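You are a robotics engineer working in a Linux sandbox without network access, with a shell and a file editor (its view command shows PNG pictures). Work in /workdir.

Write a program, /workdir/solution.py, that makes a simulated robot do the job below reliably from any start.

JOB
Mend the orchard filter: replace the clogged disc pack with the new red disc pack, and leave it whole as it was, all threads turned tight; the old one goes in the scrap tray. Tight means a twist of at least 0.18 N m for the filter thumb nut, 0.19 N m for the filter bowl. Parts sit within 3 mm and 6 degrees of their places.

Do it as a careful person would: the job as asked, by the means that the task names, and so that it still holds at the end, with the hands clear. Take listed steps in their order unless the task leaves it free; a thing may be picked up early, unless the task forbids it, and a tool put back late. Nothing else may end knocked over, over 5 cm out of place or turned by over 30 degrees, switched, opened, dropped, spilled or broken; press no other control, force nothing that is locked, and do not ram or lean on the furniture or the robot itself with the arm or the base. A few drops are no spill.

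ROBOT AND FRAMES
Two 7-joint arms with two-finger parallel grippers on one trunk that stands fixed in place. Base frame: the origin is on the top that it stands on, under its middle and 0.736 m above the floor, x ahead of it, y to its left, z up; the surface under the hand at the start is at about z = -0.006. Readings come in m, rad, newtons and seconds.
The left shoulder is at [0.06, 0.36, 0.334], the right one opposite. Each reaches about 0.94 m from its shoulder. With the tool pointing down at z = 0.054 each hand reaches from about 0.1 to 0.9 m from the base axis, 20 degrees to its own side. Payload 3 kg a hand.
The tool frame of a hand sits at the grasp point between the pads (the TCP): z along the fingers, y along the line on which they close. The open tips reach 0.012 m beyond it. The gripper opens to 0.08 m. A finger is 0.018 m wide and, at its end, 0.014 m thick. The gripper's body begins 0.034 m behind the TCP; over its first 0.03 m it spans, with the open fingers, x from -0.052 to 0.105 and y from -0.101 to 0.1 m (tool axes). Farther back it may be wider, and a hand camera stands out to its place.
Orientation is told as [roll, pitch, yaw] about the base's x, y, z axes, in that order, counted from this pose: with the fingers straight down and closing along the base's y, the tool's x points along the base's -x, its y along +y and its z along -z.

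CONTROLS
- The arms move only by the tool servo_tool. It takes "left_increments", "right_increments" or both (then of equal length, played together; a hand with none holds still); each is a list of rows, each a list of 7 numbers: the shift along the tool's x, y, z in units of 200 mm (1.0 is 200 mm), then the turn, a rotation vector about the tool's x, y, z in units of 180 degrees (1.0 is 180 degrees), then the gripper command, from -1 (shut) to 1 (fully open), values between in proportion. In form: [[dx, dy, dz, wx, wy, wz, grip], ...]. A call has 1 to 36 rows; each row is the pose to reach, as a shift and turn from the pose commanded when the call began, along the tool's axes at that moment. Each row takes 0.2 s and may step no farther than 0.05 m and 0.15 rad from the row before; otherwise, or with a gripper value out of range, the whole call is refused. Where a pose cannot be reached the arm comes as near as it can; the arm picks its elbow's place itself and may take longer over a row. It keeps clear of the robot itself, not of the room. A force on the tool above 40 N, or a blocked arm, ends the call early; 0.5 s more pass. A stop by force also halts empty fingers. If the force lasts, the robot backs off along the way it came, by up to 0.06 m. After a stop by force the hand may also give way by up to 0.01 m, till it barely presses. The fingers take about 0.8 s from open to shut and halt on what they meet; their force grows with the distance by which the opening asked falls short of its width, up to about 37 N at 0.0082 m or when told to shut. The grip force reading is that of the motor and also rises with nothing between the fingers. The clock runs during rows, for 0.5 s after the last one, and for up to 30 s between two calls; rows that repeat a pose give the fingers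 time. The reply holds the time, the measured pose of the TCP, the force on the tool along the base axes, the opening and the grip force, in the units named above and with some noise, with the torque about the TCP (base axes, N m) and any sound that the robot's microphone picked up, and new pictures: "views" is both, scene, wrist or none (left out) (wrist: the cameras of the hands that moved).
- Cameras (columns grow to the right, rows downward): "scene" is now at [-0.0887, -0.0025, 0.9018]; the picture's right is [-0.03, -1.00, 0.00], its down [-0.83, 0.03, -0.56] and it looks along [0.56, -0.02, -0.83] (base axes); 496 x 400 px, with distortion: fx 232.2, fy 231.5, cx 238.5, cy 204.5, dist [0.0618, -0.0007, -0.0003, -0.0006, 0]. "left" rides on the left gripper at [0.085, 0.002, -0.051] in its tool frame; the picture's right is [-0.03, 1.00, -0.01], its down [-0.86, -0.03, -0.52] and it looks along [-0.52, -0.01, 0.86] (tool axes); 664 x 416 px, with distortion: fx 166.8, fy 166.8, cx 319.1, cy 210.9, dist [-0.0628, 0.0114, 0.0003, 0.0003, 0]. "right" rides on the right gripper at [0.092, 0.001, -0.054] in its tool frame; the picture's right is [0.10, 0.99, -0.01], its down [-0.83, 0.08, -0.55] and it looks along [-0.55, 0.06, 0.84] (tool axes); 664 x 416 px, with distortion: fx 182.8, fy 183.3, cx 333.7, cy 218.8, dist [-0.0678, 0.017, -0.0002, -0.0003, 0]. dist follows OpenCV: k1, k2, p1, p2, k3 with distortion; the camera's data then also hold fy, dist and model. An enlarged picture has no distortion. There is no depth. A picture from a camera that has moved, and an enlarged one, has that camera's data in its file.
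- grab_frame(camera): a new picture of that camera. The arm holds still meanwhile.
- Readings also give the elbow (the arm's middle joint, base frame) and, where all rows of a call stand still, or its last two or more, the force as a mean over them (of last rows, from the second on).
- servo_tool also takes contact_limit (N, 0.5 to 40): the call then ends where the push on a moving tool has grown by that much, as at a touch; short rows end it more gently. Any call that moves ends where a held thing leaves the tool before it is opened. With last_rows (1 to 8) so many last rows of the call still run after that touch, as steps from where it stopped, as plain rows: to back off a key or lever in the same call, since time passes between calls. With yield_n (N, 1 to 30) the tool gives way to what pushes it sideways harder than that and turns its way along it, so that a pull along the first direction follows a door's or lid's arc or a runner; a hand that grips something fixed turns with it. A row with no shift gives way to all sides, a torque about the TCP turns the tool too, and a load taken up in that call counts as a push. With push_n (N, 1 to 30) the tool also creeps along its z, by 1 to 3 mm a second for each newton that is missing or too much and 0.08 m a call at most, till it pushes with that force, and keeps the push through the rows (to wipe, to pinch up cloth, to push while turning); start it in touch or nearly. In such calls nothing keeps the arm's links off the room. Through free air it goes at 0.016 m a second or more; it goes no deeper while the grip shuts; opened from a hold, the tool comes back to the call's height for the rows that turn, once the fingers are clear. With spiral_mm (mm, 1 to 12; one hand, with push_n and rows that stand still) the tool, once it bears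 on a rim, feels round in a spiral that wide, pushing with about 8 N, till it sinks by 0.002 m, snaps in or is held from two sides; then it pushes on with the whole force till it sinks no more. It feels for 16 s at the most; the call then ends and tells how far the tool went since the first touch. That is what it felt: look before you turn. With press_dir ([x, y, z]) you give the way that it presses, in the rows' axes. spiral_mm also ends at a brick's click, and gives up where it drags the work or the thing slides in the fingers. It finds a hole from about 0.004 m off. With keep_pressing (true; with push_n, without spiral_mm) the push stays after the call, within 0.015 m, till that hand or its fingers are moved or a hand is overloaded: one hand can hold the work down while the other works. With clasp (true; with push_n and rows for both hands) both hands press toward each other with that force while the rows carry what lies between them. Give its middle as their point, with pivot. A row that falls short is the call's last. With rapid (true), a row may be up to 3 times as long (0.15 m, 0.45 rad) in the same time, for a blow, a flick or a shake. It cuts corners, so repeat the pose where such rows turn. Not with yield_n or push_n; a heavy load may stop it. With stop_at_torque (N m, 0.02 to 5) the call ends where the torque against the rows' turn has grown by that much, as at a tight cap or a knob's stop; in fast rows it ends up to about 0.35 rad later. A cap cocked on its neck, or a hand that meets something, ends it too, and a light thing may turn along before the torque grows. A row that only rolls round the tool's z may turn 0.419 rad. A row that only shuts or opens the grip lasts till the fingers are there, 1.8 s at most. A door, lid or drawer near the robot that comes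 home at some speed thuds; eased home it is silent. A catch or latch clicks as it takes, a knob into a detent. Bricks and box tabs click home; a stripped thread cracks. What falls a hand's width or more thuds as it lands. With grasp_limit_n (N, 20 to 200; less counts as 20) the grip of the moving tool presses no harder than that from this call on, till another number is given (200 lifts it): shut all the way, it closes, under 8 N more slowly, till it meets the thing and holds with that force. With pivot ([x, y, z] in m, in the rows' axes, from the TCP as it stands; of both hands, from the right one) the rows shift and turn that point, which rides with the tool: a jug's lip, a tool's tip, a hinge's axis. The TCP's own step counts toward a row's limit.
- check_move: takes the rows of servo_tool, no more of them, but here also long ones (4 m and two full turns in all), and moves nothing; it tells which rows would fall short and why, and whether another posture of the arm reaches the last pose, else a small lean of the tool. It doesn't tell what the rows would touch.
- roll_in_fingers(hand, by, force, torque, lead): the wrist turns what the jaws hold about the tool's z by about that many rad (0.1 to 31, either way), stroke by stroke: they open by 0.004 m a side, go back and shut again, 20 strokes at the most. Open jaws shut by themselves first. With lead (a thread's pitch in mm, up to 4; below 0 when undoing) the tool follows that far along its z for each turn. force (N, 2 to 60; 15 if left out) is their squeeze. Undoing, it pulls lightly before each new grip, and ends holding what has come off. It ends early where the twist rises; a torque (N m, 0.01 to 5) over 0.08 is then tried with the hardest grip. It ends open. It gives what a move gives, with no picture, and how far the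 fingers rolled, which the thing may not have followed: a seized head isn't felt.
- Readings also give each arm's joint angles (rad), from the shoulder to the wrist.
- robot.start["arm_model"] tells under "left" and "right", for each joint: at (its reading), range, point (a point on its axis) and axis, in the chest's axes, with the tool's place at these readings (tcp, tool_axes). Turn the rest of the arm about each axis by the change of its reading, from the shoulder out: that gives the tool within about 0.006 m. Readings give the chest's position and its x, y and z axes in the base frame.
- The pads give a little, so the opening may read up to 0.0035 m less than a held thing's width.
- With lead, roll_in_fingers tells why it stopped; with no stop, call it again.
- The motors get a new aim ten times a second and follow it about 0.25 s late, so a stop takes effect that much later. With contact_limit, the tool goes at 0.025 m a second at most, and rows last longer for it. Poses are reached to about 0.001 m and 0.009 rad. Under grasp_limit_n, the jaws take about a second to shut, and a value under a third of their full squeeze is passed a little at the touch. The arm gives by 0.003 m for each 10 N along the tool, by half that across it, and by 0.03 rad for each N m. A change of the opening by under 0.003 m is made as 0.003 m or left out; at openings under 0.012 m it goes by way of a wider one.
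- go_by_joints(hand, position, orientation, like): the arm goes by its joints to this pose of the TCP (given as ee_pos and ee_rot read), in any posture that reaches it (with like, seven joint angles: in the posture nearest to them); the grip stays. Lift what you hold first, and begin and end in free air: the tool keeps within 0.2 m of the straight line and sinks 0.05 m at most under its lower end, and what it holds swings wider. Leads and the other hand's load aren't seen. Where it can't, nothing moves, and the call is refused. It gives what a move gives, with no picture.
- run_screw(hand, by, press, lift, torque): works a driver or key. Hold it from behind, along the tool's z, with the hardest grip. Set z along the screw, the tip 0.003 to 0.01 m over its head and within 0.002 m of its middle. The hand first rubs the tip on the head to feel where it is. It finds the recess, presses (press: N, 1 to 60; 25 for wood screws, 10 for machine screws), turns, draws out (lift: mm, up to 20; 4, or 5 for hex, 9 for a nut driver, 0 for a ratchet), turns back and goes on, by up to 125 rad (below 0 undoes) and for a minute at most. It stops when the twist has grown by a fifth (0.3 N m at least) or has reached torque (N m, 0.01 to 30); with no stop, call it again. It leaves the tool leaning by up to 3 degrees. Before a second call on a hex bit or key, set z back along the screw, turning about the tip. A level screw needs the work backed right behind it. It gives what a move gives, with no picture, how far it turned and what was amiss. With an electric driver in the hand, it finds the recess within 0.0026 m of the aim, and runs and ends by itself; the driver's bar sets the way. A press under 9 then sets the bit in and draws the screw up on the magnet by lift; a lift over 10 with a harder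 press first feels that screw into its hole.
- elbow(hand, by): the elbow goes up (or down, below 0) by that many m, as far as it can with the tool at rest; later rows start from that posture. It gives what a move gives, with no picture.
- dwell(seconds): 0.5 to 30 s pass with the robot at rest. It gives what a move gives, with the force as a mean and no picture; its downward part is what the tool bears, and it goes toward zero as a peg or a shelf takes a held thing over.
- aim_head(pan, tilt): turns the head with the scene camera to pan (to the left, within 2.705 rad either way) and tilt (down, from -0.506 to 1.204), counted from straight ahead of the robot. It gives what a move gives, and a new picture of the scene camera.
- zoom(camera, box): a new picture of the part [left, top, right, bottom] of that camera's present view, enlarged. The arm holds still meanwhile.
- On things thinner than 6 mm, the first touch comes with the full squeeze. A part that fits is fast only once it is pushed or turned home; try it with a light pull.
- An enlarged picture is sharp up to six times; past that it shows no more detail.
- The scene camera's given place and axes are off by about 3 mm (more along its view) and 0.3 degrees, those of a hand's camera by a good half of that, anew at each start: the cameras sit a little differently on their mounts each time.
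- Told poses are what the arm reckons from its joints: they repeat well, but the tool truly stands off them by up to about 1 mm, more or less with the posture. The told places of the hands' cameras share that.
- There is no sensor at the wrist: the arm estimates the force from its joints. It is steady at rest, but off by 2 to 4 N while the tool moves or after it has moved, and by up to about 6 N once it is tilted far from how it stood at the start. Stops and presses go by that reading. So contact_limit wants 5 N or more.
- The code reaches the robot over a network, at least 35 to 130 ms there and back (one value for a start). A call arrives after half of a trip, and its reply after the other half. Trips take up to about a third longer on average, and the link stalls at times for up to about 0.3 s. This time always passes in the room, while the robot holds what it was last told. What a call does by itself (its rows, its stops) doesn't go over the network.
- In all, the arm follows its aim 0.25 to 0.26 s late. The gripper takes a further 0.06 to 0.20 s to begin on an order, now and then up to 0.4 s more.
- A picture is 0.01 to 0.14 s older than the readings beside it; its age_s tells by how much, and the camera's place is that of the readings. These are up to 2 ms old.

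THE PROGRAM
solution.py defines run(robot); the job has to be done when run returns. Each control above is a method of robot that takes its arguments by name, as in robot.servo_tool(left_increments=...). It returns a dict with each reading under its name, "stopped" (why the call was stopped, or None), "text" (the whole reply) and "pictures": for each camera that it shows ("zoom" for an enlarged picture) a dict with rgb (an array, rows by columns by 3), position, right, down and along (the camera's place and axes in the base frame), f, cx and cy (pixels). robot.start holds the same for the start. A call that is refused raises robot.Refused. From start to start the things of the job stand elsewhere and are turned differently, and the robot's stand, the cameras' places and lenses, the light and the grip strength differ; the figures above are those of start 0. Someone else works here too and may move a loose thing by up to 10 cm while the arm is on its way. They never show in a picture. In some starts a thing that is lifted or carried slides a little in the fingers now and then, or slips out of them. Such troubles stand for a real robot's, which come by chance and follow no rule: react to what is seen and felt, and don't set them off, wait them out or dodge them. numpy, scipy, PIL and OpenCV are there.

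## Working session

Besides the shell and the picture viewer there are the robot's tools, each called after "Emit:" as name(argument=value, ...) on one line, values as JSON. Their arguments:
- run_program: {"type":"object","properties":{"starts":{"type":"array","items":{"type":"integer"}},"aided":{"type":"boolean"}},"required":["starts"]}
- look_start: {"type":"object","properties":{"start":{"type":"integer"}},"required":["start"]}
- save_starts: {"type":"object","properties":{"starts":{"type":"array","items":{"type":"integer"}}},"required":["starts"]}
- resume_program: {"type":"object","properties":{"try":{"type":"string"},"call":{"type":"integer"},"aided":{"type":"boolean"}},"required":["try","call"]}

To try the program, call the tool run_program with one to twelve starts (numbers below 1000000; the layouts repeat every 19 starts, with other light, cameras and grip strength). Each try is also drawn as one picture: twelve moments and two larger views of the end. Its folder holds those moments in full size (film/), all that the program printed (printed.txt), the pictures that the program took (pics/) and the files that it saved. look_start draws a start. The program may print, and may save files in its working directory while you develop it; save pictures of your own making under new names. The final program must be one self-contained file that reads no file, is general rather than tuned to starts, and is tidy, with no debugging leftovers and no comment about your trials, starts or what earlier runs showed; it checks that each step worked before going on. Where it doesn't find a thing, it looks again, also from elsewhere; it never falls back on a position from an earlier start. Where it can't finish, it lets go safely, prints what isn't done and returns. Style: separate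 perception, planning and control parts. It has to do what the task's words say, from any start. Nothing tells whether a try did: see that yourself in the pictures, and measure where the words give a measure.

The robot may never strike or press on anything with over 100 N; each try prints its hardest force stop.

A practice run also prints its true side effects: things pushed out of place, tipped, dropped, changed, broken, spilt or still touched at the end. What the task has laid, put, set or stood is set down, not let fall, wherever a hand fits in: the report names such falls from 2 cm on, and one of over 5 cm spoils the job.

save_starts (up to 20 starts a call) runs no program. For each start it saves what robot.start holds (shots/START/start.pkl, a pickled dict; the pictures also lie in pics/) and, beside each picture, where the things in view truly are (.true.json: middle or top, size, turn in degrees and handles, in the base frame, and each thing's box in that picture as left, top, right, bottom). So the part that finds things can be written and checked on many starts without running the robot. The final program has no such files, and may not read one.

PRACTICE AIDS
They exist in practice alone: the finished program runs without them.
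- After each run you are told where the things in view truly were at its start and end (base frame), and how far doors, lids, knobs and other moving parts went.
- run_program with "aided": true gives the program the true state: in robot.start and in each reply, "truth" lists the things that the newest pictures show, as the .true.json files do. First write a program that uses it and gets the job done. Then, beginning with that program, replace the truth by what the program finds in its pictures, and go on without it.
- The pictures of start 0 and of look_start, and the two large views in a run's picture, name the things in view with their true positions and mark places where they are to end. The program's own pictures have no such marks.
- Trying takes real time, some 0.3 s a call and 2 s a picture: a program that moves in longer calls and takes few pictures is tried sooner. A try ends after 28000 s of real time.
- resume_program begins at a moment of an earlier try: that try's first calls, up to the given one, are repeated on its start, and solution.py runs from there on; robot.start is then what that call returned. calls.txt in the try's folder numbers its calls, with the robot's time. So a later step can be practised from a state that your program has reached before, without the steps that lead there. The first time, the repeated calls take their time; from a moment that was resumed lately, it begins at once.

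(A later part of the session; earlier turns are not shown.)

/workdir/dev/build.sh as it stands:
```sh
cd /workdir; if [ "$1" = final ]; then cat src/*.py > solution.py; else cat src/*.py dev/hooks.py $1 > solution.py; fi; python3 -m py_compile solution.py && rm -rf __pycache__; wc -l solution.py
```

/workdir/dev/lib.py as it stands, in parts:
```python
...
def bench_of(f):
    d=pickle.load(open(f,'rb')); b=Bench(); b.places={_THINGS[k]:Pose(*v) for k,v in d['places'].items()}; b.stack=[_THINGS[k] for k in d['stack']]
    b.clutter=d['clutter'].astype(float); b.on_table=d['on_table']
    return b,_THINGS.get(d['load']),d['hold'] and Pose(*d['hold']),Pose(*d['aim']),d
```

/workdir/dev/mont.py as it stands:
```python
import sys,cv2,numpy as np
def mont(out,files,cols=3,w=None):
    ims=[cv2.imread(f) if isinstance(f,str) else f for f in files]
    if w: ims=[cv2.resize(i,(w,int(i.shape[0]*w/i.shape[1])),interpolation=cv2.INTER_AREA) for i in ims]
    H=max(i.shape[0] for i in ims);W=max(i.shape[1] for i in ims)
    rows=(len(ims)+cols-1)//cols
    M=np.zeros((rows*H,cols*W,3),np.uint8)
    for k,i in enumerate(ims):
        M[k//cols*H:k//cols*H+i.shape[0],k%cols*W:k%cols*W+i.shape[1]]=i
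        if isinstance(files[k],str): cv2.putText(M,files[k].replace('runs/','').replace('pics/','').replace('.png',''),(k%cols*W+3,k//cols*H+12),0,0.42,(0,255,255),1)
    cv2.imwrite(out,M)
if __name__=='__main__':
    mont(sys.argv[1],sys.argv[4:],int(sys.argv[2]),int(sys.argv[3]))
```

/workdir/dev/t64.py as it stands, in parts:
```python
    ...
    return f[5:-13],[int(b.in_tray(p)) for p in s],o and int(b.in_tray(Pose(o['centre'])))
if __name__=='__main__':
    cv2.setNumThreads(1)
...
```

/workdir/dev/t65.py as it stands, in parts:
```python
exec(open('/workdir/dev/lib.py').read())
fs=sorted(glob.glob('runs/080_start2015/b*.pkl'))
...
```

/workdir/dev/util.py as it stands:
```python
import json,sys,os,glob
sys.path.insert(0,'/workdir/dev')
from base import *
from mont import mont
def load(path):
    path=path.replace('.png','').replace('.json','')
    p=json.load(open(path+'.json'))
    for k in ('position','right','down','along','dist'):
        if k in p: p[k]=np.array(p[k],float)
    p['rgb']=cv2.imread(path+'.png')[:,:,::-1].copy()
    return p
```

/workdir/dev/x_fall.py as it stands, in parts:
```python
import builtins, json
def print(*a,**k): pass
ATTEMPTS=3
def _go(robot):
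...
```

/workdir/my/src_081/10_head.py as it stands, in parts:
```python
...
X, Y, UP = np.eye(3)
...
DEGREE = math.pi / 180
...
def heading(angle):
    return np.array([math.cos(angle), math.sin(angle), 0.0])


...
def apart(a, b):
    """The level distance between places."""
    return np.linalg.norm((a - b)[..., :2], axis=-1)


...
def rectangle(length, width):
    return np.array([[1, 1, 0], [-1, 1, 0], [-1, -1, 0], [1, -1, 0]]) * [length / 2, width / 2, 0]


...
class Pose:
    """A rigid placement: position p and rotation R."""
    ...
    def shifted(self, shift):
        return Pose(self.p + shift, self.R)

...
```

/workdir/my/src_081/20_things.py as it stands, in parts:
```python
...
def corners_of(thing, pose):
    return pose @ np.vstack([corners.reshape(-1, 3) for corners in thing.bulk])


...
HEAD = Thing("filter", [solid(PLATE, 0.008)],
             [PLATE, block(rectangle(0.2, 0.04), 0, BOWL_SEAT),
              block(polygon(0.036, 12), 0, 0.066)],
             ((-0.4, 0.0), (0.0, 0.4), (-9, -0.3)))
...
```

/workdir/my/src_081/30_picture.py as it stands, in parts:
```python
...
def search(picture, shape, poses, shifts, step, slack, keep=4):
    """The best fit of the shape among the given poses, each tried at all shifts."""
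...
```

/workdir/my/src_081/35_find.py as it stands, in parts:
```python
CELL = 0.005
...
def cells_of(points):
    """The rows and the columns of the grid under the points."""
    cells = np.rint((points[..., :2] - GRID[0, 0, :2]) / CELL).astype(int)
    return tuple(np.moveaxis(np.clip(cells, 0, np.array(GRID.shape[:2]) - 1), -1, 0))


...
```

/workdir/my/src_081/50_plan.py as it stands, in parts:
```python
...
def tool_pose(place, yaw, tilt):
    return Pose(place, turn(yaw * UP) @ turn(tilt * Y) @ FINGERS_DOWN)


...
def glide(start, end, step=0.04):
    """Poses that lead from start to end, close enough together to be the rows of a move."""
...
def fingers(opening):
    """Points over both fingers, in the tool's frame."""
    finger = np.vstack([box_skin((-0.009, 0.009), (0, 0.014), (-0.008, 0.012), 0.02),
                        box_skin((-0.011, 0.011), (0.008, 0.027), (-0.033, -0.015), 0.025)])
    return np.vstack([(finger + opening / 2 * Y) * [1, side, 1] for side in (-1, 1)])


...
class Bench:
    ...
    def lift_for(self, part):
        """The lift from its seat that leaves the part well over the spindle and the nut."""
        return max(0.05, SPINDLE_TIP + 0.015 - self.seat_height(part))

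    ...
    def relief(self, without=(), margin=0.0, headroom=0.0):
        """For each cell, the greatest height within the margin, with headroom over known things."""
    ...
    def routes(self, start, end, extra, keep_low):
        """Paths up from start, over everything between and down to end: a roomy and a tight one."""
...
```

```bash
cd /workdir && ls -la runs/084_start6000 | head -12; ls -la runs/084_start600*/dev.log; df -h /workdir | tail -1; du -sh runs shots my 2>/dev/null; ls -la src my/final_083.py dev/x_fall.py; cat src/*.py | cmp - my/final_083.py && echo src_same
```

```text
total 17108
drwxr-xr-x   4 agent agent    4096 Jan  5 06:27 .
drwxr-xr-x 317 agent agent   12288 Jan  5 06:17 ..
-rw-r--r--   1 agent agent  920676 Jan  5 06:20 b055.pkl
-rw-r--r--   1 agent agent  920836 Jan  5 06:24 b106.pkl
-rw-r--r--   1 agent agent  920996 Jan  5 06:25 b129.pkl
-rw-r--r--   1 agent agent  921164 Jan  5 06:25 b134.pkl
-rw-r--r--   1 agent agent    3293 Jan  1  1970 calls.txt
-rw-r--r--   1 agent agent       0 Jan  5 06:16 dev.log
-rw-r--r--   1 agent agent  588039 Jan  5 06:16 f007_overview.pkl
-rw-r--r--   1 agent agent  829579 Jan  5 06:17 f011_find_pads.pkl
-rw-r--r--   1 agent agent  829089 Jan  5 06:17 f016_find_upright.pkl
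-rw-r--r-- 1 agent agent 0 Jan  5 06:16 runs/084_start6000/dev.log
-rw-r--r-- 1 agent agent 0 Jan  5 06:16 runs/084_start6001/dev.log
-rw-r--r-- 1 agent agent 0 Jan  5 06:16 runs/084_start6002/dev.log
-rw-r--r-- 1 agent agent 0 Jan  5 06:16 runs/084_start6003/dev.log
-rw-r--r-- 1 agent agent 0 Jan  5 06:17 runs/084_start6004/dev.log
-rw-r--r-- 1 agent agent 0 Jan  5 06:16 runs/084_start6005/dev.log
/dev/vda        252G   20G   62G  25% /
18G	runs
655M	shots
196M	my
-rw-r--r-- 1 agent agent  2208 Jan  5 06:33 dev/x_fall.py
-rw-r--r-- 1 agent agent 84632 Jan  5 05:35 my/final_083.py

src:
total 104
drwxr-xr-x 2 agent agent  4096 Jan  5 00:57 .
drwxr-xr-x 9 agent agent  4096 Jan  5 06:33 ..
-rw-r--r-- 1 agent agent  6430 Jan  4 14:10 10_head.py
-rw-r--r-- 1 agent agent  5686 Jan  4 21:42 20_things.py
-rw-r--r-- 1 agent agent  8922 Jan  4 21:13 30_picture.py
-rw-r--r-- 1 agent agent 11910 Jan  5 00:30 35_find.py
-rw-r--r-- 1 agent agent 20688 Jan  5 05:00 50_plan.py
-rw-r--r-- 1 agent agent  7491 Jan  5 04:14 70_control.py
-rw-r--r-- 1 agent agent 23505 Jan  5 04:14 80_job.py
src_same
```

```bash
cd /workdir && python3 - <<'E'
s=open('dev/x_fall.py').read()
s=s.replace("def print(*a,**k): pass","def print(*a,**k):\n    if 'file' in k: builtins.print(*a,**k)")
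open('dev/x_fall.py','w').write(s)
E
sh dev/build.sh dev/x_fall.py; rm -rf runs/084_*/f*.pkl
```

```text
1993 solution.py
```

Emit:
run_program(starts=[6000,6001,6002,6003,6004,6005], aided=true)

```text
start 6000: the program ran to its end; ended at 1645 s after 997 calls; force stops 0; side effects: filter yellow on the floor; filter blue on the floor; filter clogged on the floor; filter clogged was dropped, not set down; picture: runs/085_start6000/film.png
truly, at the start (base frame, m): filter head middle [0.406, 0.083, 0.075], turned 162.0 degrees; red disc pack middle [0.534, -0.085, 0.015], turned 133.0 degrees; yellow disc pack middle [0.406, 0.083, 0.097], turned 162.0 degrees; blue disc pack middle [0.406, 0.083, 0.119], turned 162.0 degrees; filter collar middle [0.406, 0.083, 0.135], turned 162.0 degrees; filter thumb nut middle [0.406, 0.083, 0.15], turned 82.0 degrees; filter bowl middle [0.406, 0.083, 0.122], turned 162.0 degrees; clogged disc pack middle [0.406, 0.083, 0.075], turned 162.0 degrees; filter scrap top [0.149, 0.143, 0.0], turned 128.0 degrees; filter spares board middle [0.569, -0.087, 0.005], turned -162.0 degrees
truly, at the end (base frame, m): filter head middle [0.406, 0.083, 0.075], turned 162.0 degrees; red disc pack middle [0.434, -0.16, 0.007], turned 150.0 degrees; yellow disc pack middle [0.823, 0.686, -0.723], turned 36.0 degrees; blue disc pack middle [0.265, 0.296, -0.723], turned 168.0 degrees; filter collar middle [0.453, 0.066, 0.054], turned -125.0 degrees; filter thumb nut middle [0.412, 0.021, 0.018], turned 124.0 degrees; filter bowl middle [0.72, -0.138, 0.066], turned -84.0 degrees; clogged disc pack middle [0.187, -0.961, -0.713], turned -58.0 degrees; filter scrap top [0.149, 0.143, 0.0], turned 128.0 degrees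; filter spares board middle [0.57, -0.088, 0.005], turned -162.0 degrees; scrap tray middle [0.149, 0.143, 0.011], turned 128.0 degrees; orchard filter leaflet middle [0.259, -0.235, 0.129], turned 133.0 degrees

start 6001: the program ran to its end; ended at 1406 s after 898 calls; force stops 0; side effects: filter red on the floor; filter clogged was dropped, not set down; clogged disc pack was let fall 17 cm into its place; picture: runs/085_start6001/film.png
truly, at the start (base frame, m): filter head middle [0.415, -0.022, 0.077], turned 124.0 degrees; red disc pack middle [0.614, -0.109, 0.016], turned 155.0 degrees; yellow disc pack middle [0.415, -0.022, 0.099], turned 124.0 degrees; blue disc pack middle [0.415, -0.022, 0.121], turned 124.0 degrees; filter collar middle [0.415, -0.022, 0.137], turned 124.0 degrees; filter thumb nut middle [0.415, -0.022, 0.151], turned -138.0 degrees; filter bowl middle [0.415, -0.022, 0.124], turned 124.0 degrees; clogged disc pack middle [0.415, -0.022, 0.077], turned 124.0 degrees; filter scrap top [0.195, 0.214, 0.002], turned 160.0 degrees; orchard filter leaflet middle [0.238, -0.211, 0.131], turned 139.0 degrees; filter spares board middle [0.603, -0.187, 0.007], turned 92.0 degrees; orange t-shirt middle [0.555, -0.533, 0.036], its own corners (two of the hem, then the upper outer ends) [[0.599, -0.482, 0.006], [0.564, -0.526, 0.006], [0.462, -0.493, 0.005], [0.649, -0.543, 0.005]], the middle of its top edge [0.478, -0.602, 0.006], 21% lying open
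truly, at the end (base frame, m): filter head middle [0.415, -0.022, 0.077], turned 124.0 degrees; red disc pack middle [2.069, -1.13, -0.721], turned -12.0 degrees; yellow disc pack middle [0.323, -0.138, 0.019], turned 119.0 degrees; blue disc pack middle [0.32, -0.078, 0.009], turned 94.0 degrees; filter collar middle [0.353, -0.104, 0.003], turned 2.0 degrees; filter thumb nut middle [0.381, -0.132, 0.006], turned 90.0 degrees; filter bowl middle [0.719, -0.201, 0.068], turned 173.0 degrees; clogged disc pack middle [0.404, -0.16, 0.009], turned 6.0 degrees; filter scrap top [0.192, 0.216, 0.002], turned 158.0 degrees; orchard filter leaflet middle [0.238, -0.212, 0.131], turned 139.0 degrees; filter spares board middle [0.603, -0.187, 0.007], turned 92.0 degrees; scrap tray middle [0.192, 0.216, 0.013], turned 158.0 degrees

start 6002: the program ran to its end; ended at 1844 s after 1138 calls; force stops 0; side effects: filter clogged was dropped, not set down; clogged disc pack was let fall 18 cm into its place; picture: runs/085_start6002/film.png
truly, at the start (base frame, m): filter head middle [0.437, -0.033, 0.068], turned 99.0 degrees; red disc pack middle [0.582, -0.209, 0.006], turned 114.0 degrees; yellow disc pack middle [0.437, -0.033, 0.091], turned 99.0 degrees; blue disc pack middle [0.437, -0.033, 0.113], turned 99.0 degrees; filter collar middle [0.437, -0.033, 0.129], turned 99.0 degrees; filter thumb nut middle [0.437, -0.033, 0.142], turned 99.0 degrees; filter bowl middle [0.437, -0.033, 0.116], turned 99.0 degrees; clogged disc pack middle [0.437, -0.033, 0.069], turned 99.0 degrees; filter scrap top [0.427, 0.191, -0.006], turned 117.0 degrees; filter spares board middle [0.507, -0.268, -0.001], turned 92.0 degrees
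truly, at the end (base frame, m): filter head middle [0.437, -0.033, 0.068], turned 99.0 degrees; red disc pack middle [0.333, -0.003, 0.001], turned 21.0 degrees; yellow disc pack middle [0.48, -0.268, 0.009], turned 86.0 degrees; blue disc pack middle [0.328, -0.09, 0.001], turned -124.0 degrees; filter collar middle [0.364, -0.054, 0.004], turned 84.0 degrees; filter thumb nut middle [0.4, 0.0, 0.012], turned -13.0 degrees; filter bowl middle [0.661, -0.46, 0.06], turned 114.0 degrees; clogged disc pack middle [0.323, -0.048, 0.001], turned 164.0 degrees; filter scrap top [0.426, 0.192, -0.006], turned 117.0 degrees; orange t-shirt middle [0.308, -0.6, 0.028], its own corners (two of the hem, then the upper outer ends) [[0.374, -0.583, -0.002], [0.32, -0.599, -0.002], [0.254, -0.515, -0.003], [0.38, -0.662, -0.003]], the middle of its top edge [0.206, -0.613, -0.002], 21% lying open; small wash basket middle [0.303, -0.591, 0.023], turned 103.0 degrees

start 6003: the program ran to its end; ended at 1959 s after 1246 calls; force stops 0; side effects: filter red on the floor; filter yellow on the floor; filter blue on the floor; filter nut on the floor; filter clogged on the floor; picture: runs/085_start6003/film.png
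truly, at the start (base frame, m): filter head middle [0.521, -0.073, 0.075], turned 100.0 degrees; red disc pack middle [0.561, -0.289, 0.015], turned 100.0 degrees; yellow disc pack middle [0.521, -0.073, 0.097], turned 100.0 degrees; blue disc pack middle [0.521, -0.073, 0.119], turned 100.0 degrees; filter collar middle [0.521, -0.073, 0.135], turned 100.0 degrees; filter thumb nut middle [0.521, -0.073, 0.149], turned -132.0 degrees; filter bowl middle [0.521, -0.073, 0.123], turned 170.0 degrees; clogged disc pack middle [0.521, -0.073, 0.075], turned 100.0 degrees; filter scrap top [0.394, 0.211, 0.0], turned 115.0 degrees; filter spares board middle [0.511, -0.312, 0.005], turned 46.0 degrees
truly, at the end (base frame, m):

start 6004: the program ran to its end; ended at 1381 s after 870 calls; force stops 0; side effects: filter yellow on the floor; filter clogged was dropped, not set down; clogged disc pack was let fall 16 cm into its place; picture: runs/085_start6004/film.png
truly, at the start (base frame, m): filter head middle [0.483, -0.097, 0.073], turned 63.0 degrees; red disc pack middle [0.483, -0.333, 0.013], turned 76.0 degrees; yellow disc pack middle [0.483, -0.097, 0.095], turned 63.0 degrees; blue disc pack middle [0.483, -0.097, 0.117], turned 63.0 degrees; filter collar middle [0.483, -0.097, 0.133], turned 63.0 degrees; filter thumb nut middle [0.483, -0.097, 0.149], turned 52.0 degrees; filter bowl middle [0.483, -0.097, 0.12], turned 63.0 degrees; clogged disc pack middle [0.483, -0.097, 0.073], turned 63.0 degrees; filter scrap top [0.532, 0.11, -0.002], turned 92.0 degrees; scrap tray middle [0.532, 0.11, 0.009], turned 92.0 degrees; filter spares board middle [0.538, -0.293, 0.003], turned 39.0 degrees
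truly, at the end (base frame, m): filter head middle [0.483, -0.097, 0.073], turned 63.0 degrees; red disc pack middle [0.322, 0.001, 0.017], turned 108.0 degrees; yellow disc pack middle [0.994, 0.016, -0.725], turned -113.0 degrees; blue disc pack middle [0.378, -0.1, 0.005], turned 115.0 degrees; filter collar middle [0.438, -0.096, 0.029], turned -96.0 degrees; filter thumb nut middle [0.419, -0.06, 0.009], turned -116.0 degrees; filter bowl middle [0.359, 0.26, 0.064], turned -158.0 degrees; clogged disc pack middle [0.402, -0.087, 0.025], turned -66.0 degrees; filter scrap top [0.532, 0.114, -0.002], turned 91.0 degrees; orange t-shirt middle [0.201, -0.621, 0.03], its own corners (two of the hem, then the upper outer ends) [[0.271, -0.623, 0.002], [0.213, -0.622, 0.002], [0.174, -0.524, 0.001], [0.254, -0.712, 0.001]], the middle of its top edge [0.097, -0.603, 0.002], 22% lying open

start 6005: the program ran to its end; ended at 1074 s after 720 calls; force stops 0; side effects: filter blue on the floor; filter clogged was dropped, not set down; clogged disc pack was let fall 17 cm into its place; picture: runs/085_start6005/film.png
truly, at the start (base frame, m): filter head middle [0.49, -0.037, 0.078], turned 129.0 degrees; red disc pack middle [0.525, -0.292, 0.018], turned 100.0 degrees; yellow disc pack middle [0.49, -0.037, 0.1], turned 129.0 degrees; blue disc pack middle [0.49, -0.037, 0.122], turned 129.0 degrees; filter collar middle [0.49, -0.037, 0.138], turned 129.0 degrees; filter thumb nut middle [0.49, -0.037, 0.153], turned -101.0 degrees; filter bowl middle [0.49, -0.037, 0.127], turned -21.0 degrees; clogged disc pack middle [0.49, -0.037, 0.078], turned 129.0 degrees; filter scrap top [0.405, 0.178, 0.003], turned 92.0 degrees; filter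 spares board middle [0.536, -0.327, 0.008], turned 107.0 degrees
truly, at the end (base frame, m):
```

```bash
cd /workdir && cat > dev/t70.py <<'E'
import json,glob,numpy as np,cv2,math
R=[]
for f in sorted(glob.glob('runs/085_*/falls.jsonl')):
    L=[json.loads(l) for l in open(f)]
    for i,d in enumerate(L):
        if 'at' not in d: continue
        d['un']=i+1<len(L) and L[i+1].get('unreachable')==d['part']; d['run']=f[14:18]
        yaw=d['yaw']; v=np.array([-math.sin(yaw),math.cos(yaw)])
        if v@np.array(d['head'][:2])+0.3*v[1]<0: v=-v      # v points to the far side
        u=np.array([v[1],-v[0]]); T=lambda p: np.array([u,v])@(np.array(p[:2])-d['head'][:2])
        d['a']=T(d['at']); d['e']=None if d['end'] is None else T(d['end']); d['h']=d['at'][2]-d['head'][2]
        d['floor']=d['end'] is not None and d['end'][2]<-0.1
        d['dist']=None if d['e'] is None else np.linalg.norm(d['e']-d['a'])
        R.append(d)
print(len(R))
S=2200
ims=[]
for sel in (lambda d:d['h']>0.15,lambda d:d['h']<=0.15):
    im=np.full((1000,1000,3),255,np.uint8); P=lambda p:(int(500+S*p[0]),int(500-S*p[1]))
    cv2.rectangle(im,P((-.1,-.065)),P((.1,.065)),(0,0,0)); cv2.rectangle(im,P((-.1,-.02)),P((.1,.02)),(0,0,0)); cv2.circle(im,P((0,0)),int(.036*S),(0,0,0))
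    for d in filter(sel,R):
        col=(0,0,255) if d['floor'] or (d['un'] and d['e'] is None) else (255,0,255) if d['un'] else (0,160,255) if d['e'] is None or d['dist']>0.03 or d['tilt']>10 else (0,160,0)
        cv2.circle(im,P(d['a']),7 if 'pack' in d['part'] else 4,col,-1)
        if d['e'] is not None: cv2.line(im,P(d['a']),P(d['e']),col,1); cv2.putText(im,str(int(d['tilt'])),P(d['e']),0,0.4,col)
    ims.append(im)
cv2.imwrite('my/m.png',np.hstack(ims))
E
python3 dev/t70.py; grep -h "GAVE UP" runs/085_*/dev.log | cut -c1-130
```

```text
98
[859 1439] GAVE UP thumb nut the thumb nut is not to be found within reach
[997 1645] GAVE UP collar the fingers missed the collar
[222 376] GAVE UP blue disc pack the blue disc pack is not to be found within reach
[428 702] GAVE UP yellow disc pack the yellow disc pack is not to be found within reach
[555 897] GAVE UP clogged disc pack the clogged disc pack is not to be found within reach
[769 1206] GAVE UP thumb nut the thumb nut is not to be found within reach
[898 1406] GAVE UP collar the fingers missed the collar
[329 564] GAVE UP blue disc pack the blue disc pack is not to be found within reach
[555 926] GAVE UP yellow disc pack the yellow disc pack is not to be found within reach
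[638 1067] GAVE UP clogged disc pack the clogged disc pack is not to be seen on the filter
[791 1304] GAVE UP red disc pack the red disc pack is not to be found within reach
[990 1612] GAVE UP thumb nut the thumb nut is not to be found within reach
[1138 1844] GAVE UP collar the collar is not to be found within reach
[526 885] GAVE UP clogged disc pack the fingers missed the clogged disc pack
[642 1050] GAVE UP red disc pack the red disc pack is not to be found within reach
[926 1478] GAVE UP thumb nut the thumb nut is not to be found within reach
[291 490] GAVE UP blue disc pack the blue disc pack is not to be found within reach
[530 871] GAVE UP clogged disc pack the fingers missed the clogged disc pack
[607 985] GAVE UP red disc pack the red disc pack had to be slid into the open
[698 1112] GAVE UP thumb nut the thumb nut is not to be found within reach
[870 1381] GAVE UP collar the collar is not to be found within reach
[203 323] GAVE UP blue disc pack the blue disc pack is not to be found within reach
[298 457] GAVE UP yellow disc pack the yellow disc pack is not to be found within reach
[393 596] GAVE UP clogged disc pack the clogged disc pack is not to be found within reach
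[496 749] GAVE UP red disc pack the red disc pack is not to be found within reach
[613 924] GAVE UP thumb nut the thumb nut is not to be found within reach
[720 1074] GAVE UP collar the fingers missed the collar
```

View /workdir/my/m.png

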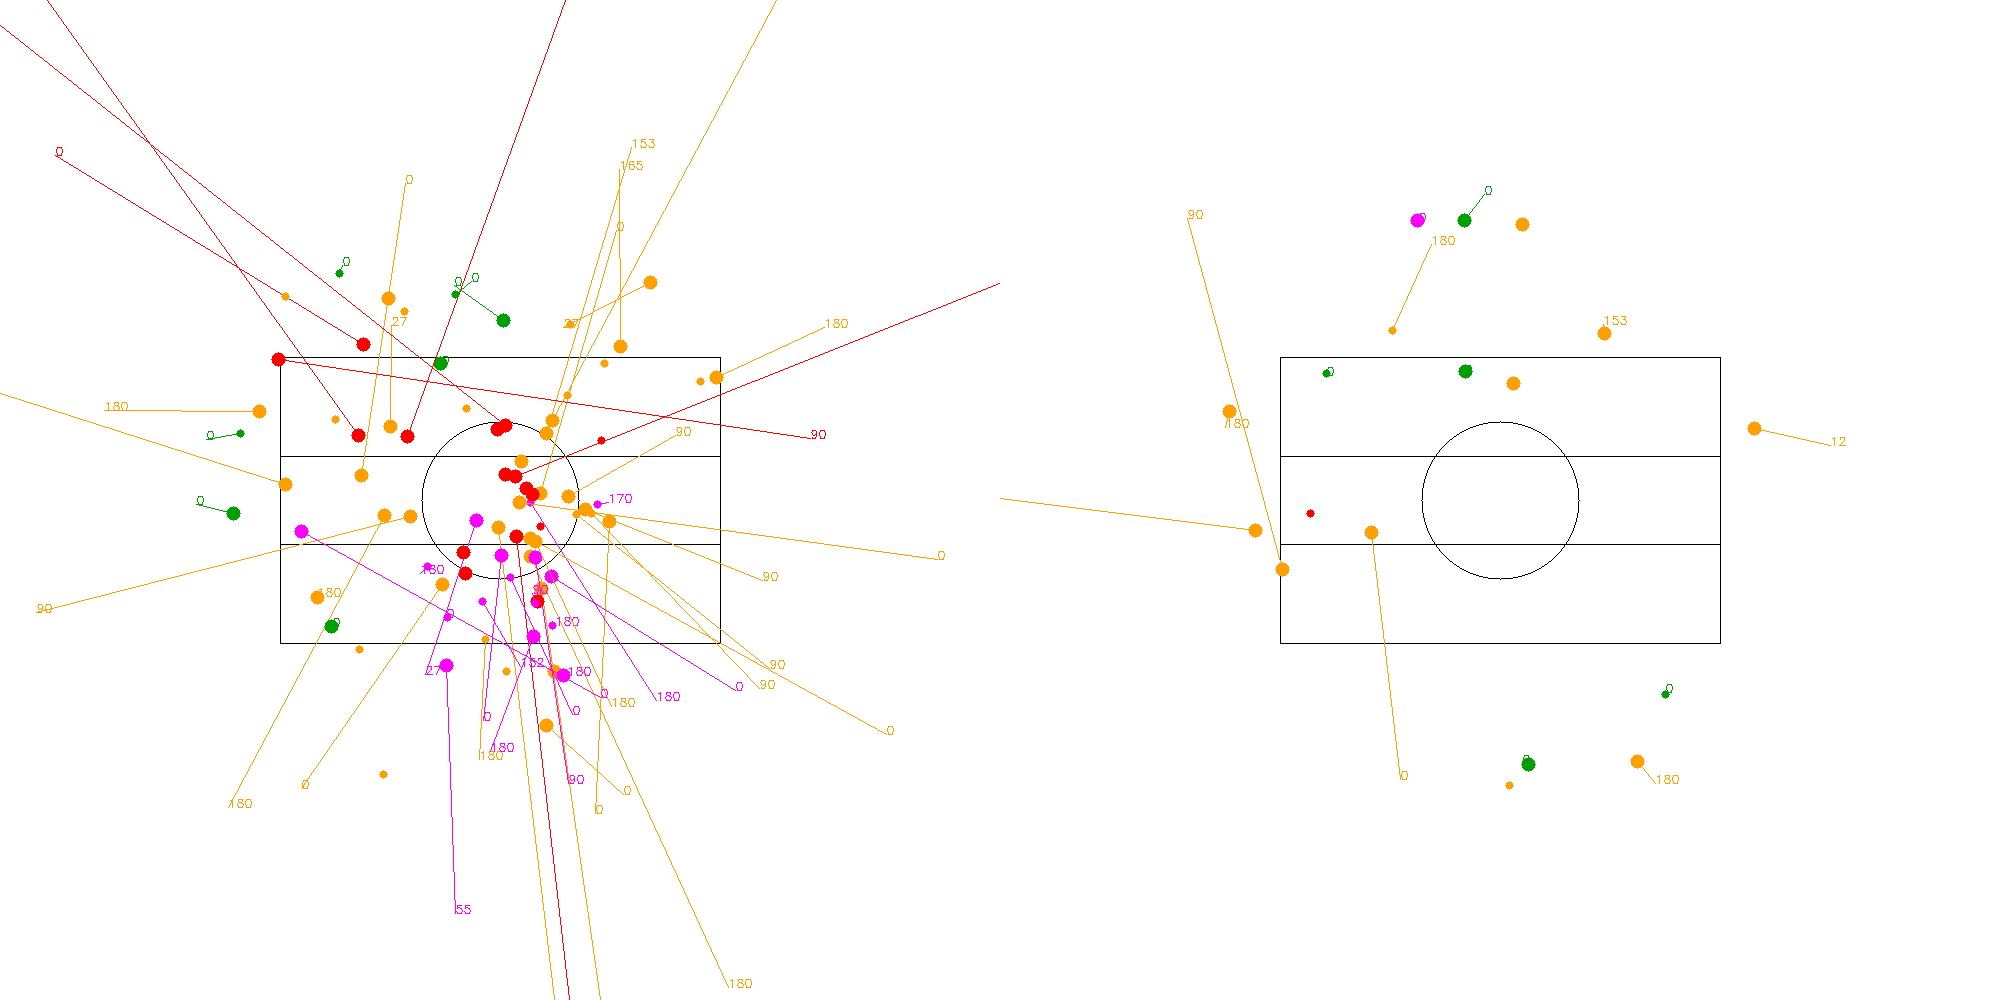

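```bash
cd /workdir && sed -n 1,60p dev/lib.py | cut -c1-220; for d in runs/0{6,7}*; do n=$(grep -c "\] put_on" $d/dev.log 2>/dev/null); [ "${n:-0}" -ge 6 ] && echo -n "$d "; done
```

```text
import glob,pickle,json,sys,time
for _f in sorted(glob.glob('/workdir/src/*.py')): exec(compile(open(_f).read(),_f,'exec'))
sys.path.insert(0,'/workdir/dev')
from mont import mont
from util import load, truth
np.set_printoptions(precision=4,suppress=True,linewidth=200)
def tool_of(r): return Pose(r['right_ee_pos'],Rotation.from_euler('xyz',r['right_ee_rot']).as_matrix()@FINGERS_DOWN)
def draw(pic,shape,pose,im=None,col=(0,0,255),txt=None):
    if im is None: im=np.ascontiguousarray(pic.rgb[:,:,::-1].astype(np.uint8))
    for u,v in pic.project(pic.outline(shape,pose)[0]): cv2.circle(im,(int(u*16),int(v*16)),20,col,-1,cv2.LINE_AA,4)
    if txt: cv2.putText(im,txt,(5,25),0,0.8,(0,0,255),2)
    return im
S7=[1,2,3,4,6,8,9,12,15,16]
def log7(s): return pickle.load(open(f'/workdir/runs/007_start{s}/log.pkl','rb'))
def log13(s): return pickle.load(open(f'/workdir/runs/0{13 if s<10 else 14}_start{s}/log.pkl','rb'))
_THINGS={t.name:t for t in list(globals().values()) if isinstance(t,Thing)}
def dec(x):
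    k,v=x
    return Picture(v) if k=='pic' else _THINGS[v] if k=='thing' else Pose(*v) if k=='pose' else [dec(y) for y in v] if k=='list' else v
def case(f):
    n,a,r,t=pickle.load(open(f,'rb')); return n,[dec(x) for x in a],dec(r),t
def show_case(f):
    n,a,r,t=case(f); pic=a[0]; im=np.ascontiguousarray(pic.rgb[:,:,::-1].astype(np.uint8))
    if isinstance(r,Pose) and isinstance(a[1],Thing): draw(pic,a[1].shape,a[2]@r if n=='find_held' else r,im)
    cv2.putText(im,f.replace('runs/',''),(5,20),0,0.6,(0,0,255),2); return im
def bench_of(f):
    d=pickle.load(open(f,'rb')); b=Bench(); b.places={_THINGS[k]:Pose(*v) for k,v in d['places'].items()}; b.stack=[_THINGS[k] for k in d['stack']]
    b.clutter=d['clutter'].astype(float); b.on_table=d['on_table']
    return b,_THINGS.get(d['load']),d['hold'] and Pose(*d['hold']),Pose(*d['aim']),d
runs/064_start5003 runs/065_start5048 runs/074_start2015 runs/074_start2020 
```

```bash
cd /workdir && for d in runs/0{4,5,6,7}*; do n=$(grep -c "\] put_on" $d/dev.log 2>/dev/null); [ "${n:-0}" -ge 6 ] && echo $d; done > my/full_runs.txt; wc -l my/full_runs.txt
cat > dev/t71.py <<'E'
# the carries of earlier full runs: (kind, b-file, target tool)
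exec(open('/workdir/dev/lib.py').read())
import re,os
C=[]
for d in open('my/full_runs.txt').read().split():
    L=open(d+'/dev.log').read().split('\n')
    for i,l in enumerate(L):
        m=re.match(r'\[(\d+) \d+\] (park|put_on) ',l)
        if not m: continue
        f=f'{d}/b{int(m[1]):03d}.pkl'
        for l2 in L[i+1:i+60]:
            if 'TROUBLE' in l2: break
            a=re.search(r'   at \[(.*?)\] yaw (\S+) tilt (\S+)',l2)
            if a:
                q=[re.search(r' q \[(.*?)\]',x) for x in L[:i]]; q=[x for x in q if x][-1]
                if os.path.exists(f): C.append((m[2],f,np.array(a[1].split(),float)/1000,float(a[2])*DEGREE,float(a[3])*DEGREE,np.array(q[1].split(),float)))
                break
pickle.dump(C,open('my/carries.pkl','wb')); print(len(C))
E
python3 dev/t71.py
cat > dev/t72.py <<'E'
exec(open('/workdir/dev/lib.py').read())
import collections
def risk(b,part,hold,path):
    r=apart(corners_of(part,Pose()),0).max()-0.002
    h=b.relief([part]); h[~b.on_table]=-0.1
    w=2*round(r/CELL)+1; k=cv2.getStructuringElement(cv2.MORPH_ELLIPSE,(w,w)); hi,lo=cv2.dilate(h,k),cv2.erode(h,k)
    P=np.array([t@hold@(-part.foot*UP) for t in path]); s=np.r_[0,np.cumsum(np.linalg.norm(np.diff(P,axis=0),axis=1))]
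    S=np.arange(0,s[-1],0.002); Q=np.column_stack([np.interp(S,s,P[:,i]) for i in range(3)])
    c=cells_of(Q); un=(hi[c]-lo[c]>0.003)&(apart(Q,b.places[HEAD].p)>0.003); fall=np.maximum(Q[:,2]-lo[c],0)
    ev=~un&(apart(Q,b.places[HEAD].p)>0.003)
    return np.array([s[-1],0.002*un.sum(),0.002*np.sum(un*fall/0.18),0.002*np.sum(ev*fall/0.18)]),Q,un
if __name__=='__main__':
  A=collections.defaultdict(list); ims=[]
  for n,(kind,f,p,yaw,tilt,q) in enumerate(pickle.load(open('my/carries.pkl','rb'))):
    b,part,hold,aim,d=bench_of(f); tool=tool_pose(p,yaw,tilt)
    extra=np.vstack([fingers(part.width),corners_of(part,hold)])
    over=tool.shifted((0.04 if kind=='park' else b.lift_for(part)+0.01)*UP); end=over.shifted((kind!='park')*0.06*heading(yaw))
    path=[aim]+next(b.routes(aim,end,extra,True))+glide(end,over)
    r,Q,un=risk(b,part,hold,path); A[kind,part.name.split()[-1]].append(r)
    if n<36:
        im=cv2.cvtColor(np.clip(255-np.sqrt(np.maximum(b.relief([part])-b.table,0))*400-60*~b.on_table,0,255).astype(np.uint8),cv2.COLOR_GRAY2BGR); im=cv2.resize(im,None,fx=2,fy=2,interpolation=0)
        for x,u in zip(Q,un): cv2.circle(im,(int((x[1]+.7)*400),int(x[0]*400)),1+int(x[2]*20),(0,0,255) if u else (0,160,0),-1)
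        im=np.ascontiguousarray(im[::-1,::-1][40:340,40:440]); cv2.putText(im,f'{kind} {part.name[:6]} {1000*r[2]:.0f}',(5,20),0,0.6,(255,0,0),2); ims.append(im)
  for k,v in sorted(A.items()): print(k,len(v),np.round(1000*np.mean(v,axis=0)))
  cv2.imwrite('my/m.png',cv2.resize(np.vstack([np.hstack(ims[i:i+6]) for i in range(0,24,6)]),None,fx=.8,fy=.8))
E
python3 dev/t72.py
```

```text
36 my/full_runs.txt
391
('park', 'bowl') 38 [469. 249. 173.  72.]
('park', 'collar') 35 [354. 157. 131. 104.]
('park', 'nut') 35 [323. 137. 108.  99.]
('park', 'pack') 72 [374. 181. 150. 106.]
('put_on', 'bowl') 34 [539. 354. 271.  66.]
('put_on', 'collar') 35 [395. 221. 196.  94.]
('put_on', 'nut') 35 [370. 183. 161. 109.]
('put_on', 'pack') 107 [407. 274. 230.  77.]
```

View /workdir/my/m.png

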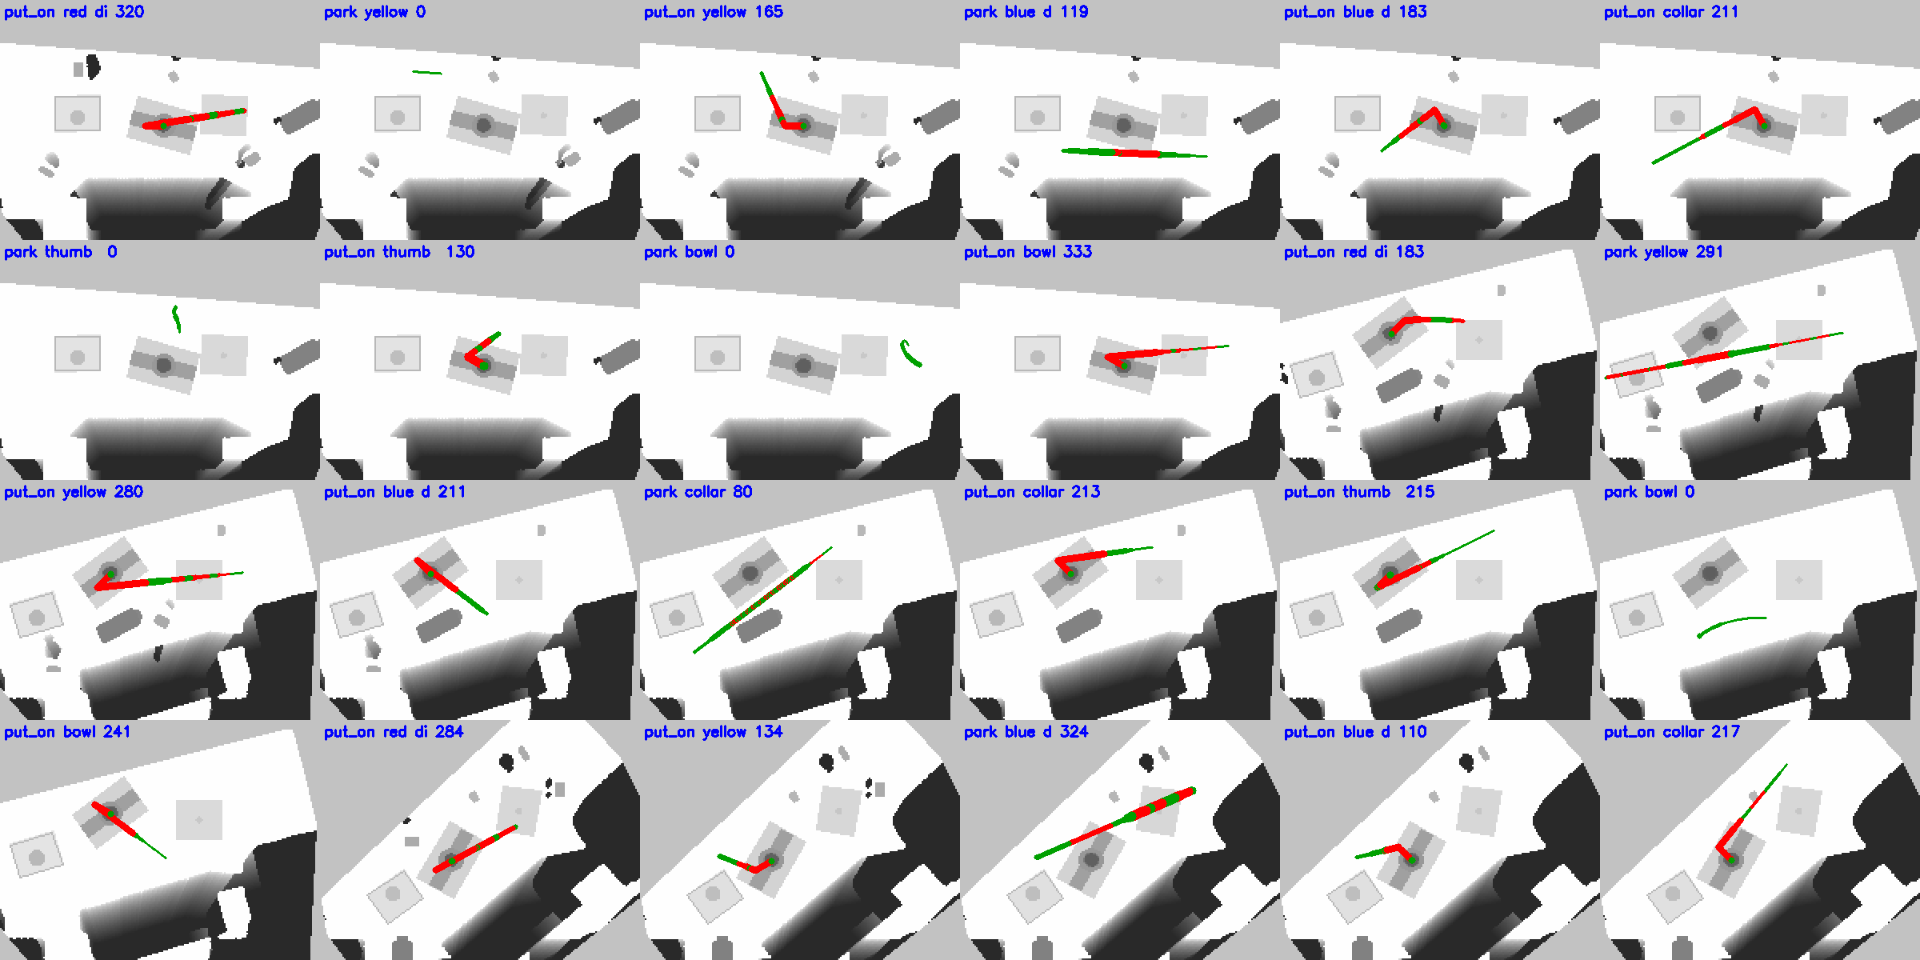

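```bash
cd /workdir && grep -l "not where it stood" runs/*/printed.txt runs/*/dev.log 2>/dev/null | tr '\n' ' '; echo; cat > dev/t73.py <<'E'
import glob,re,numpy as np
O=[]
for f in sorted(glob.glob('runs/0[3-8]*/dev.log')):
    L=open(f).read().split('\n')
    for i,l in enumerate(L):
        if re.match(r'\[\d+ \d+\] put_on',l):
            for l2 in L[i+1:i+40]:
                if 'TROUBLE' in l2 or 'find_held' in l2: break
                m=re.search(r'find_(spindle|upright).*?off \[(.*?)\]',l2)
                if m: O.append((np.hypot(*np.array(m[2].split(),float)[:2]),f,l)); break
o=np.array([x[0] for x in O]); print(len(o),np.percentile(o,[50,90,99,100]))
for x in sorted(O)[-8:]: print(x)
E
python3 dev/t73.py; grep -c "caught on its way" runs/0[3-8]*/printed.txt | grep -v ":0" | tr '\n' ' '; echo; grep -h -A14 "\] put_on" runs/06[45]_*/dev.log runs/074*/dev.log | grep -c "\] put_on";  grep -h -A14 "\] put_on" runs/074_start2015/dev.log | grep -v "PRED\|UNCLEAR" | cut -c1-150 | head -40
```

```text
467 [0.4472136  0.80622577 1.35132526 2.37697286]
(np.float64(1.118033988749895), 'runs/036_start109/dev.log', '[241 400] put_on yellow disc pack')
(np.float64(1.140175425099138), 'runs/065_start5009/dev.log', '[356 571] put_on yellow disc pack')
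(np.float64(1.3152946437965907), 'runs/044_start227/dev.log', '[466 695] put_on bowl')
(np.float64(1.4212670403551897), 'runs/035_start23/dev.log', '[412 608] put_on thumb nut')
(np.float64(1.5297058540778354), 'runs/035_start50/dev.log', '[349 529] put_on blue disc pack')
(np.float64(1.6124515496597098), 'runs/035_start23/dev.log', '[342 527] put_on collar')
(np.float64(2.3769728648009427), 'runs/035_start23/dev.log', '[305 476] put_on blue disc pack')
(np.float64(2.3769728648009427), 'runs/035_start23/dev.log', '[375 568] put_on collar')
runs/036_start106/printed.txt:1 runs/038_start1004/printed.txt:1 runs/038_start1007/printed.txt:1 
33
[210 382] put_on red disc pack
[213 388]    at [489. -37.  86.] yaw 120 tilt 44 gaps [23. 23. 23. 13.] q [ 0.4  0.4  0.6  2.  -0.9  1.4 -0.6]
[215 389]    find_spindle  [0.75] off [-0.2  0.1  0. ] ERR [-0.6  0.1] 0.1s
[218 392]    find_held red disc pack [0.82, 0.82] hold [-4.6 -0.   5.7] tilt 43.4 (was [-4.8  0.   5.7] 43.7) ERR [-0.6 -0.3  0.8] lean 0.3/1 0.3s
[223 401]     servo_tool stopped in row 2 (right hand): TOUCH z 86.0 F [-1.2 -1.6 -4.2] Tz 0.0 w 0.041
[228 406]    at [490. -37.  87.] yaw 120 tilt 42 gaps [25. 25. 25. 15.] q [ 0.4  0.4  0.5  2.1 -0.9  1.3 -0.7]
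[230 407]    find_upright red disc pack [0.98] off [-0.   0.9  0.2] lean 0.0 ERR [-0.4  0.8  1.1] lean 0.0/0 0.2s
[230 407] install yellow disc pack
[230 407] pick_up yellow disc pack
[233 413]    at [ 424. -215.  111.] yaw 30 tilt 30 gaps [98. 98. 98. 97.] q [ 0.1  0.3  0.3  2.2 -0.2  1.1  0. ]
[235 414]    find_loose yellow disc pack [0.89, 0.92] off [ 0.3  0.4 10.9] lean 0.0 ERR [-0.2  0.7  0.6] lean 0.0/0 2.5s
[237 419]    at [ 381. -239.   19.] yaw 30 tilt 42 gaps [13. 13.  5. -9.] q [ 0.1  0.4  0.3  2.4 -0.2  1.2  0. ]
--
[261 456] put_on yellow disc pack
[263 460]    at [489. -36. 109.] yaw 120 tilt 44 gaps [45. 45. 45. 35.] q [ 0.4  0.4  0.6  2.  -0.9  1.4 -0.6]
[265 461]    find_upright red disc pack [0.94] off [-0.2  0.6  0.2] lean 0.0 ERR [-0.5  0.6  1.1] lean 0.0/0 0.2s
[268 464]    find_held yellow disc pack [0.82, 0.81] hold [-4.8 -0.   6.3] tilt 43.1 (was [-4.8 -0.   6.4] 43.7) ERR [-0.6 -0.5  0.5] lean 0.6/1 0.5s
[274 474]     servo_tool stopped in row 19 (right hand): TOUCH z 108.7 F [-0.3 -1.6 -2.3] Tz 0.06 w 0.0407
[279 478]    at [490. -37. 109.] yaw 120 tilt 42 gaps [47. 47. 47. 37.] q [ 0.3  0.4  0.6  2.1 -0.9  1.3 -0.7]
[281 479]    find_upright yellow disc pack [0.98] off [-0.   0.7  0. ] lean 0.0 ERR [-0.4  0.7  1. ] lean 0.0/0 0.1s
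[281 479] install blue disc pack
[281 479] pick_up blue disc pack
[284 485]    at [ 550. -199.  110.] yaw 0 tilt 30 gaps [83. 83. 72. 72.] q [ 0.   0.6  0.3  1.7 -0.   1.3  0.3]
[286 486]    find_loose blue disc pack [0.91, 0.93] off [ 0.4  0.3 10.8] lean 0.0 ERR [-0.2 -0.   0.2] lean 0.0/0 2.9s
[288 494]    at [ 501. -199.   18.] yaw 100 tilt 0 gaps [30.  4.  4. -5.] q [-0.2  0.4  0.4  2.5 -0.4  0.4 -1.1]
--
[296 506] put_on blue disc pack
[298 511]    at [490. -37. 130.] yaw 30 tilt 0 gaps [97. 97. 97. 97.] q [ 0.2  0.3  0.5  2.  -0.2  0.8  0.2]
[300 512]    find_upright yellow disc pack [0.95] off [ 0.6  0.7 -0.3] lean 0.0 ERR [0.3 0.6 0.7] lean 0.0/0 0.1s
[303 514]    find_held blue disc pack [0.77, 0.76] hold [0.3 0.  7.2] tilt 0.6 (was [ 0.4 -0.   7.1] 0.5) ERR [-0.1  0.4 -0.3] lean 0.1/1 0.4s
[305 520]     servo_tool stopped in row 16 (right hand): TOUCH z 129.8 F [-1.5 -0.4  1.4] Tz 0.16 w 0.0414
[310 527]    at [490. -37. 131.] yaw 125 tilt 0 gaps [98. 98. 98. 98.] q [-0.1  0.2  0.7  2.2 -0.2  0.7 -1.4]
[312 528]    find_upright blue disc pack [0.93] off [-0.4 -0.2 -0.3] lean 0.0 ERR [-0.8 -0.2  0.7] lean 0.0/0 0.2s
[312 528] install collar
[312 528] pick_up collar
[314 530] elbow     elbow [-0.1  0.2  0.7  2.2 -0.2  0.7 -1.4] None
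[316 533]    at [492. 154. 104.] yaw 165 tilt 30 gaps [87. 66. 66. 61.] q [ 0.5  0.7  0.6  1.8 -1.2  0.9 -1.1]
[318 534]    find_loose collar [0.92, 0.94] off [-0.4 -0.1  4.8] lean 0.0 ERR [-1.  -0.5  0.2] lean 0.0/0 2.5s
--
[333 558] put_on collar
```

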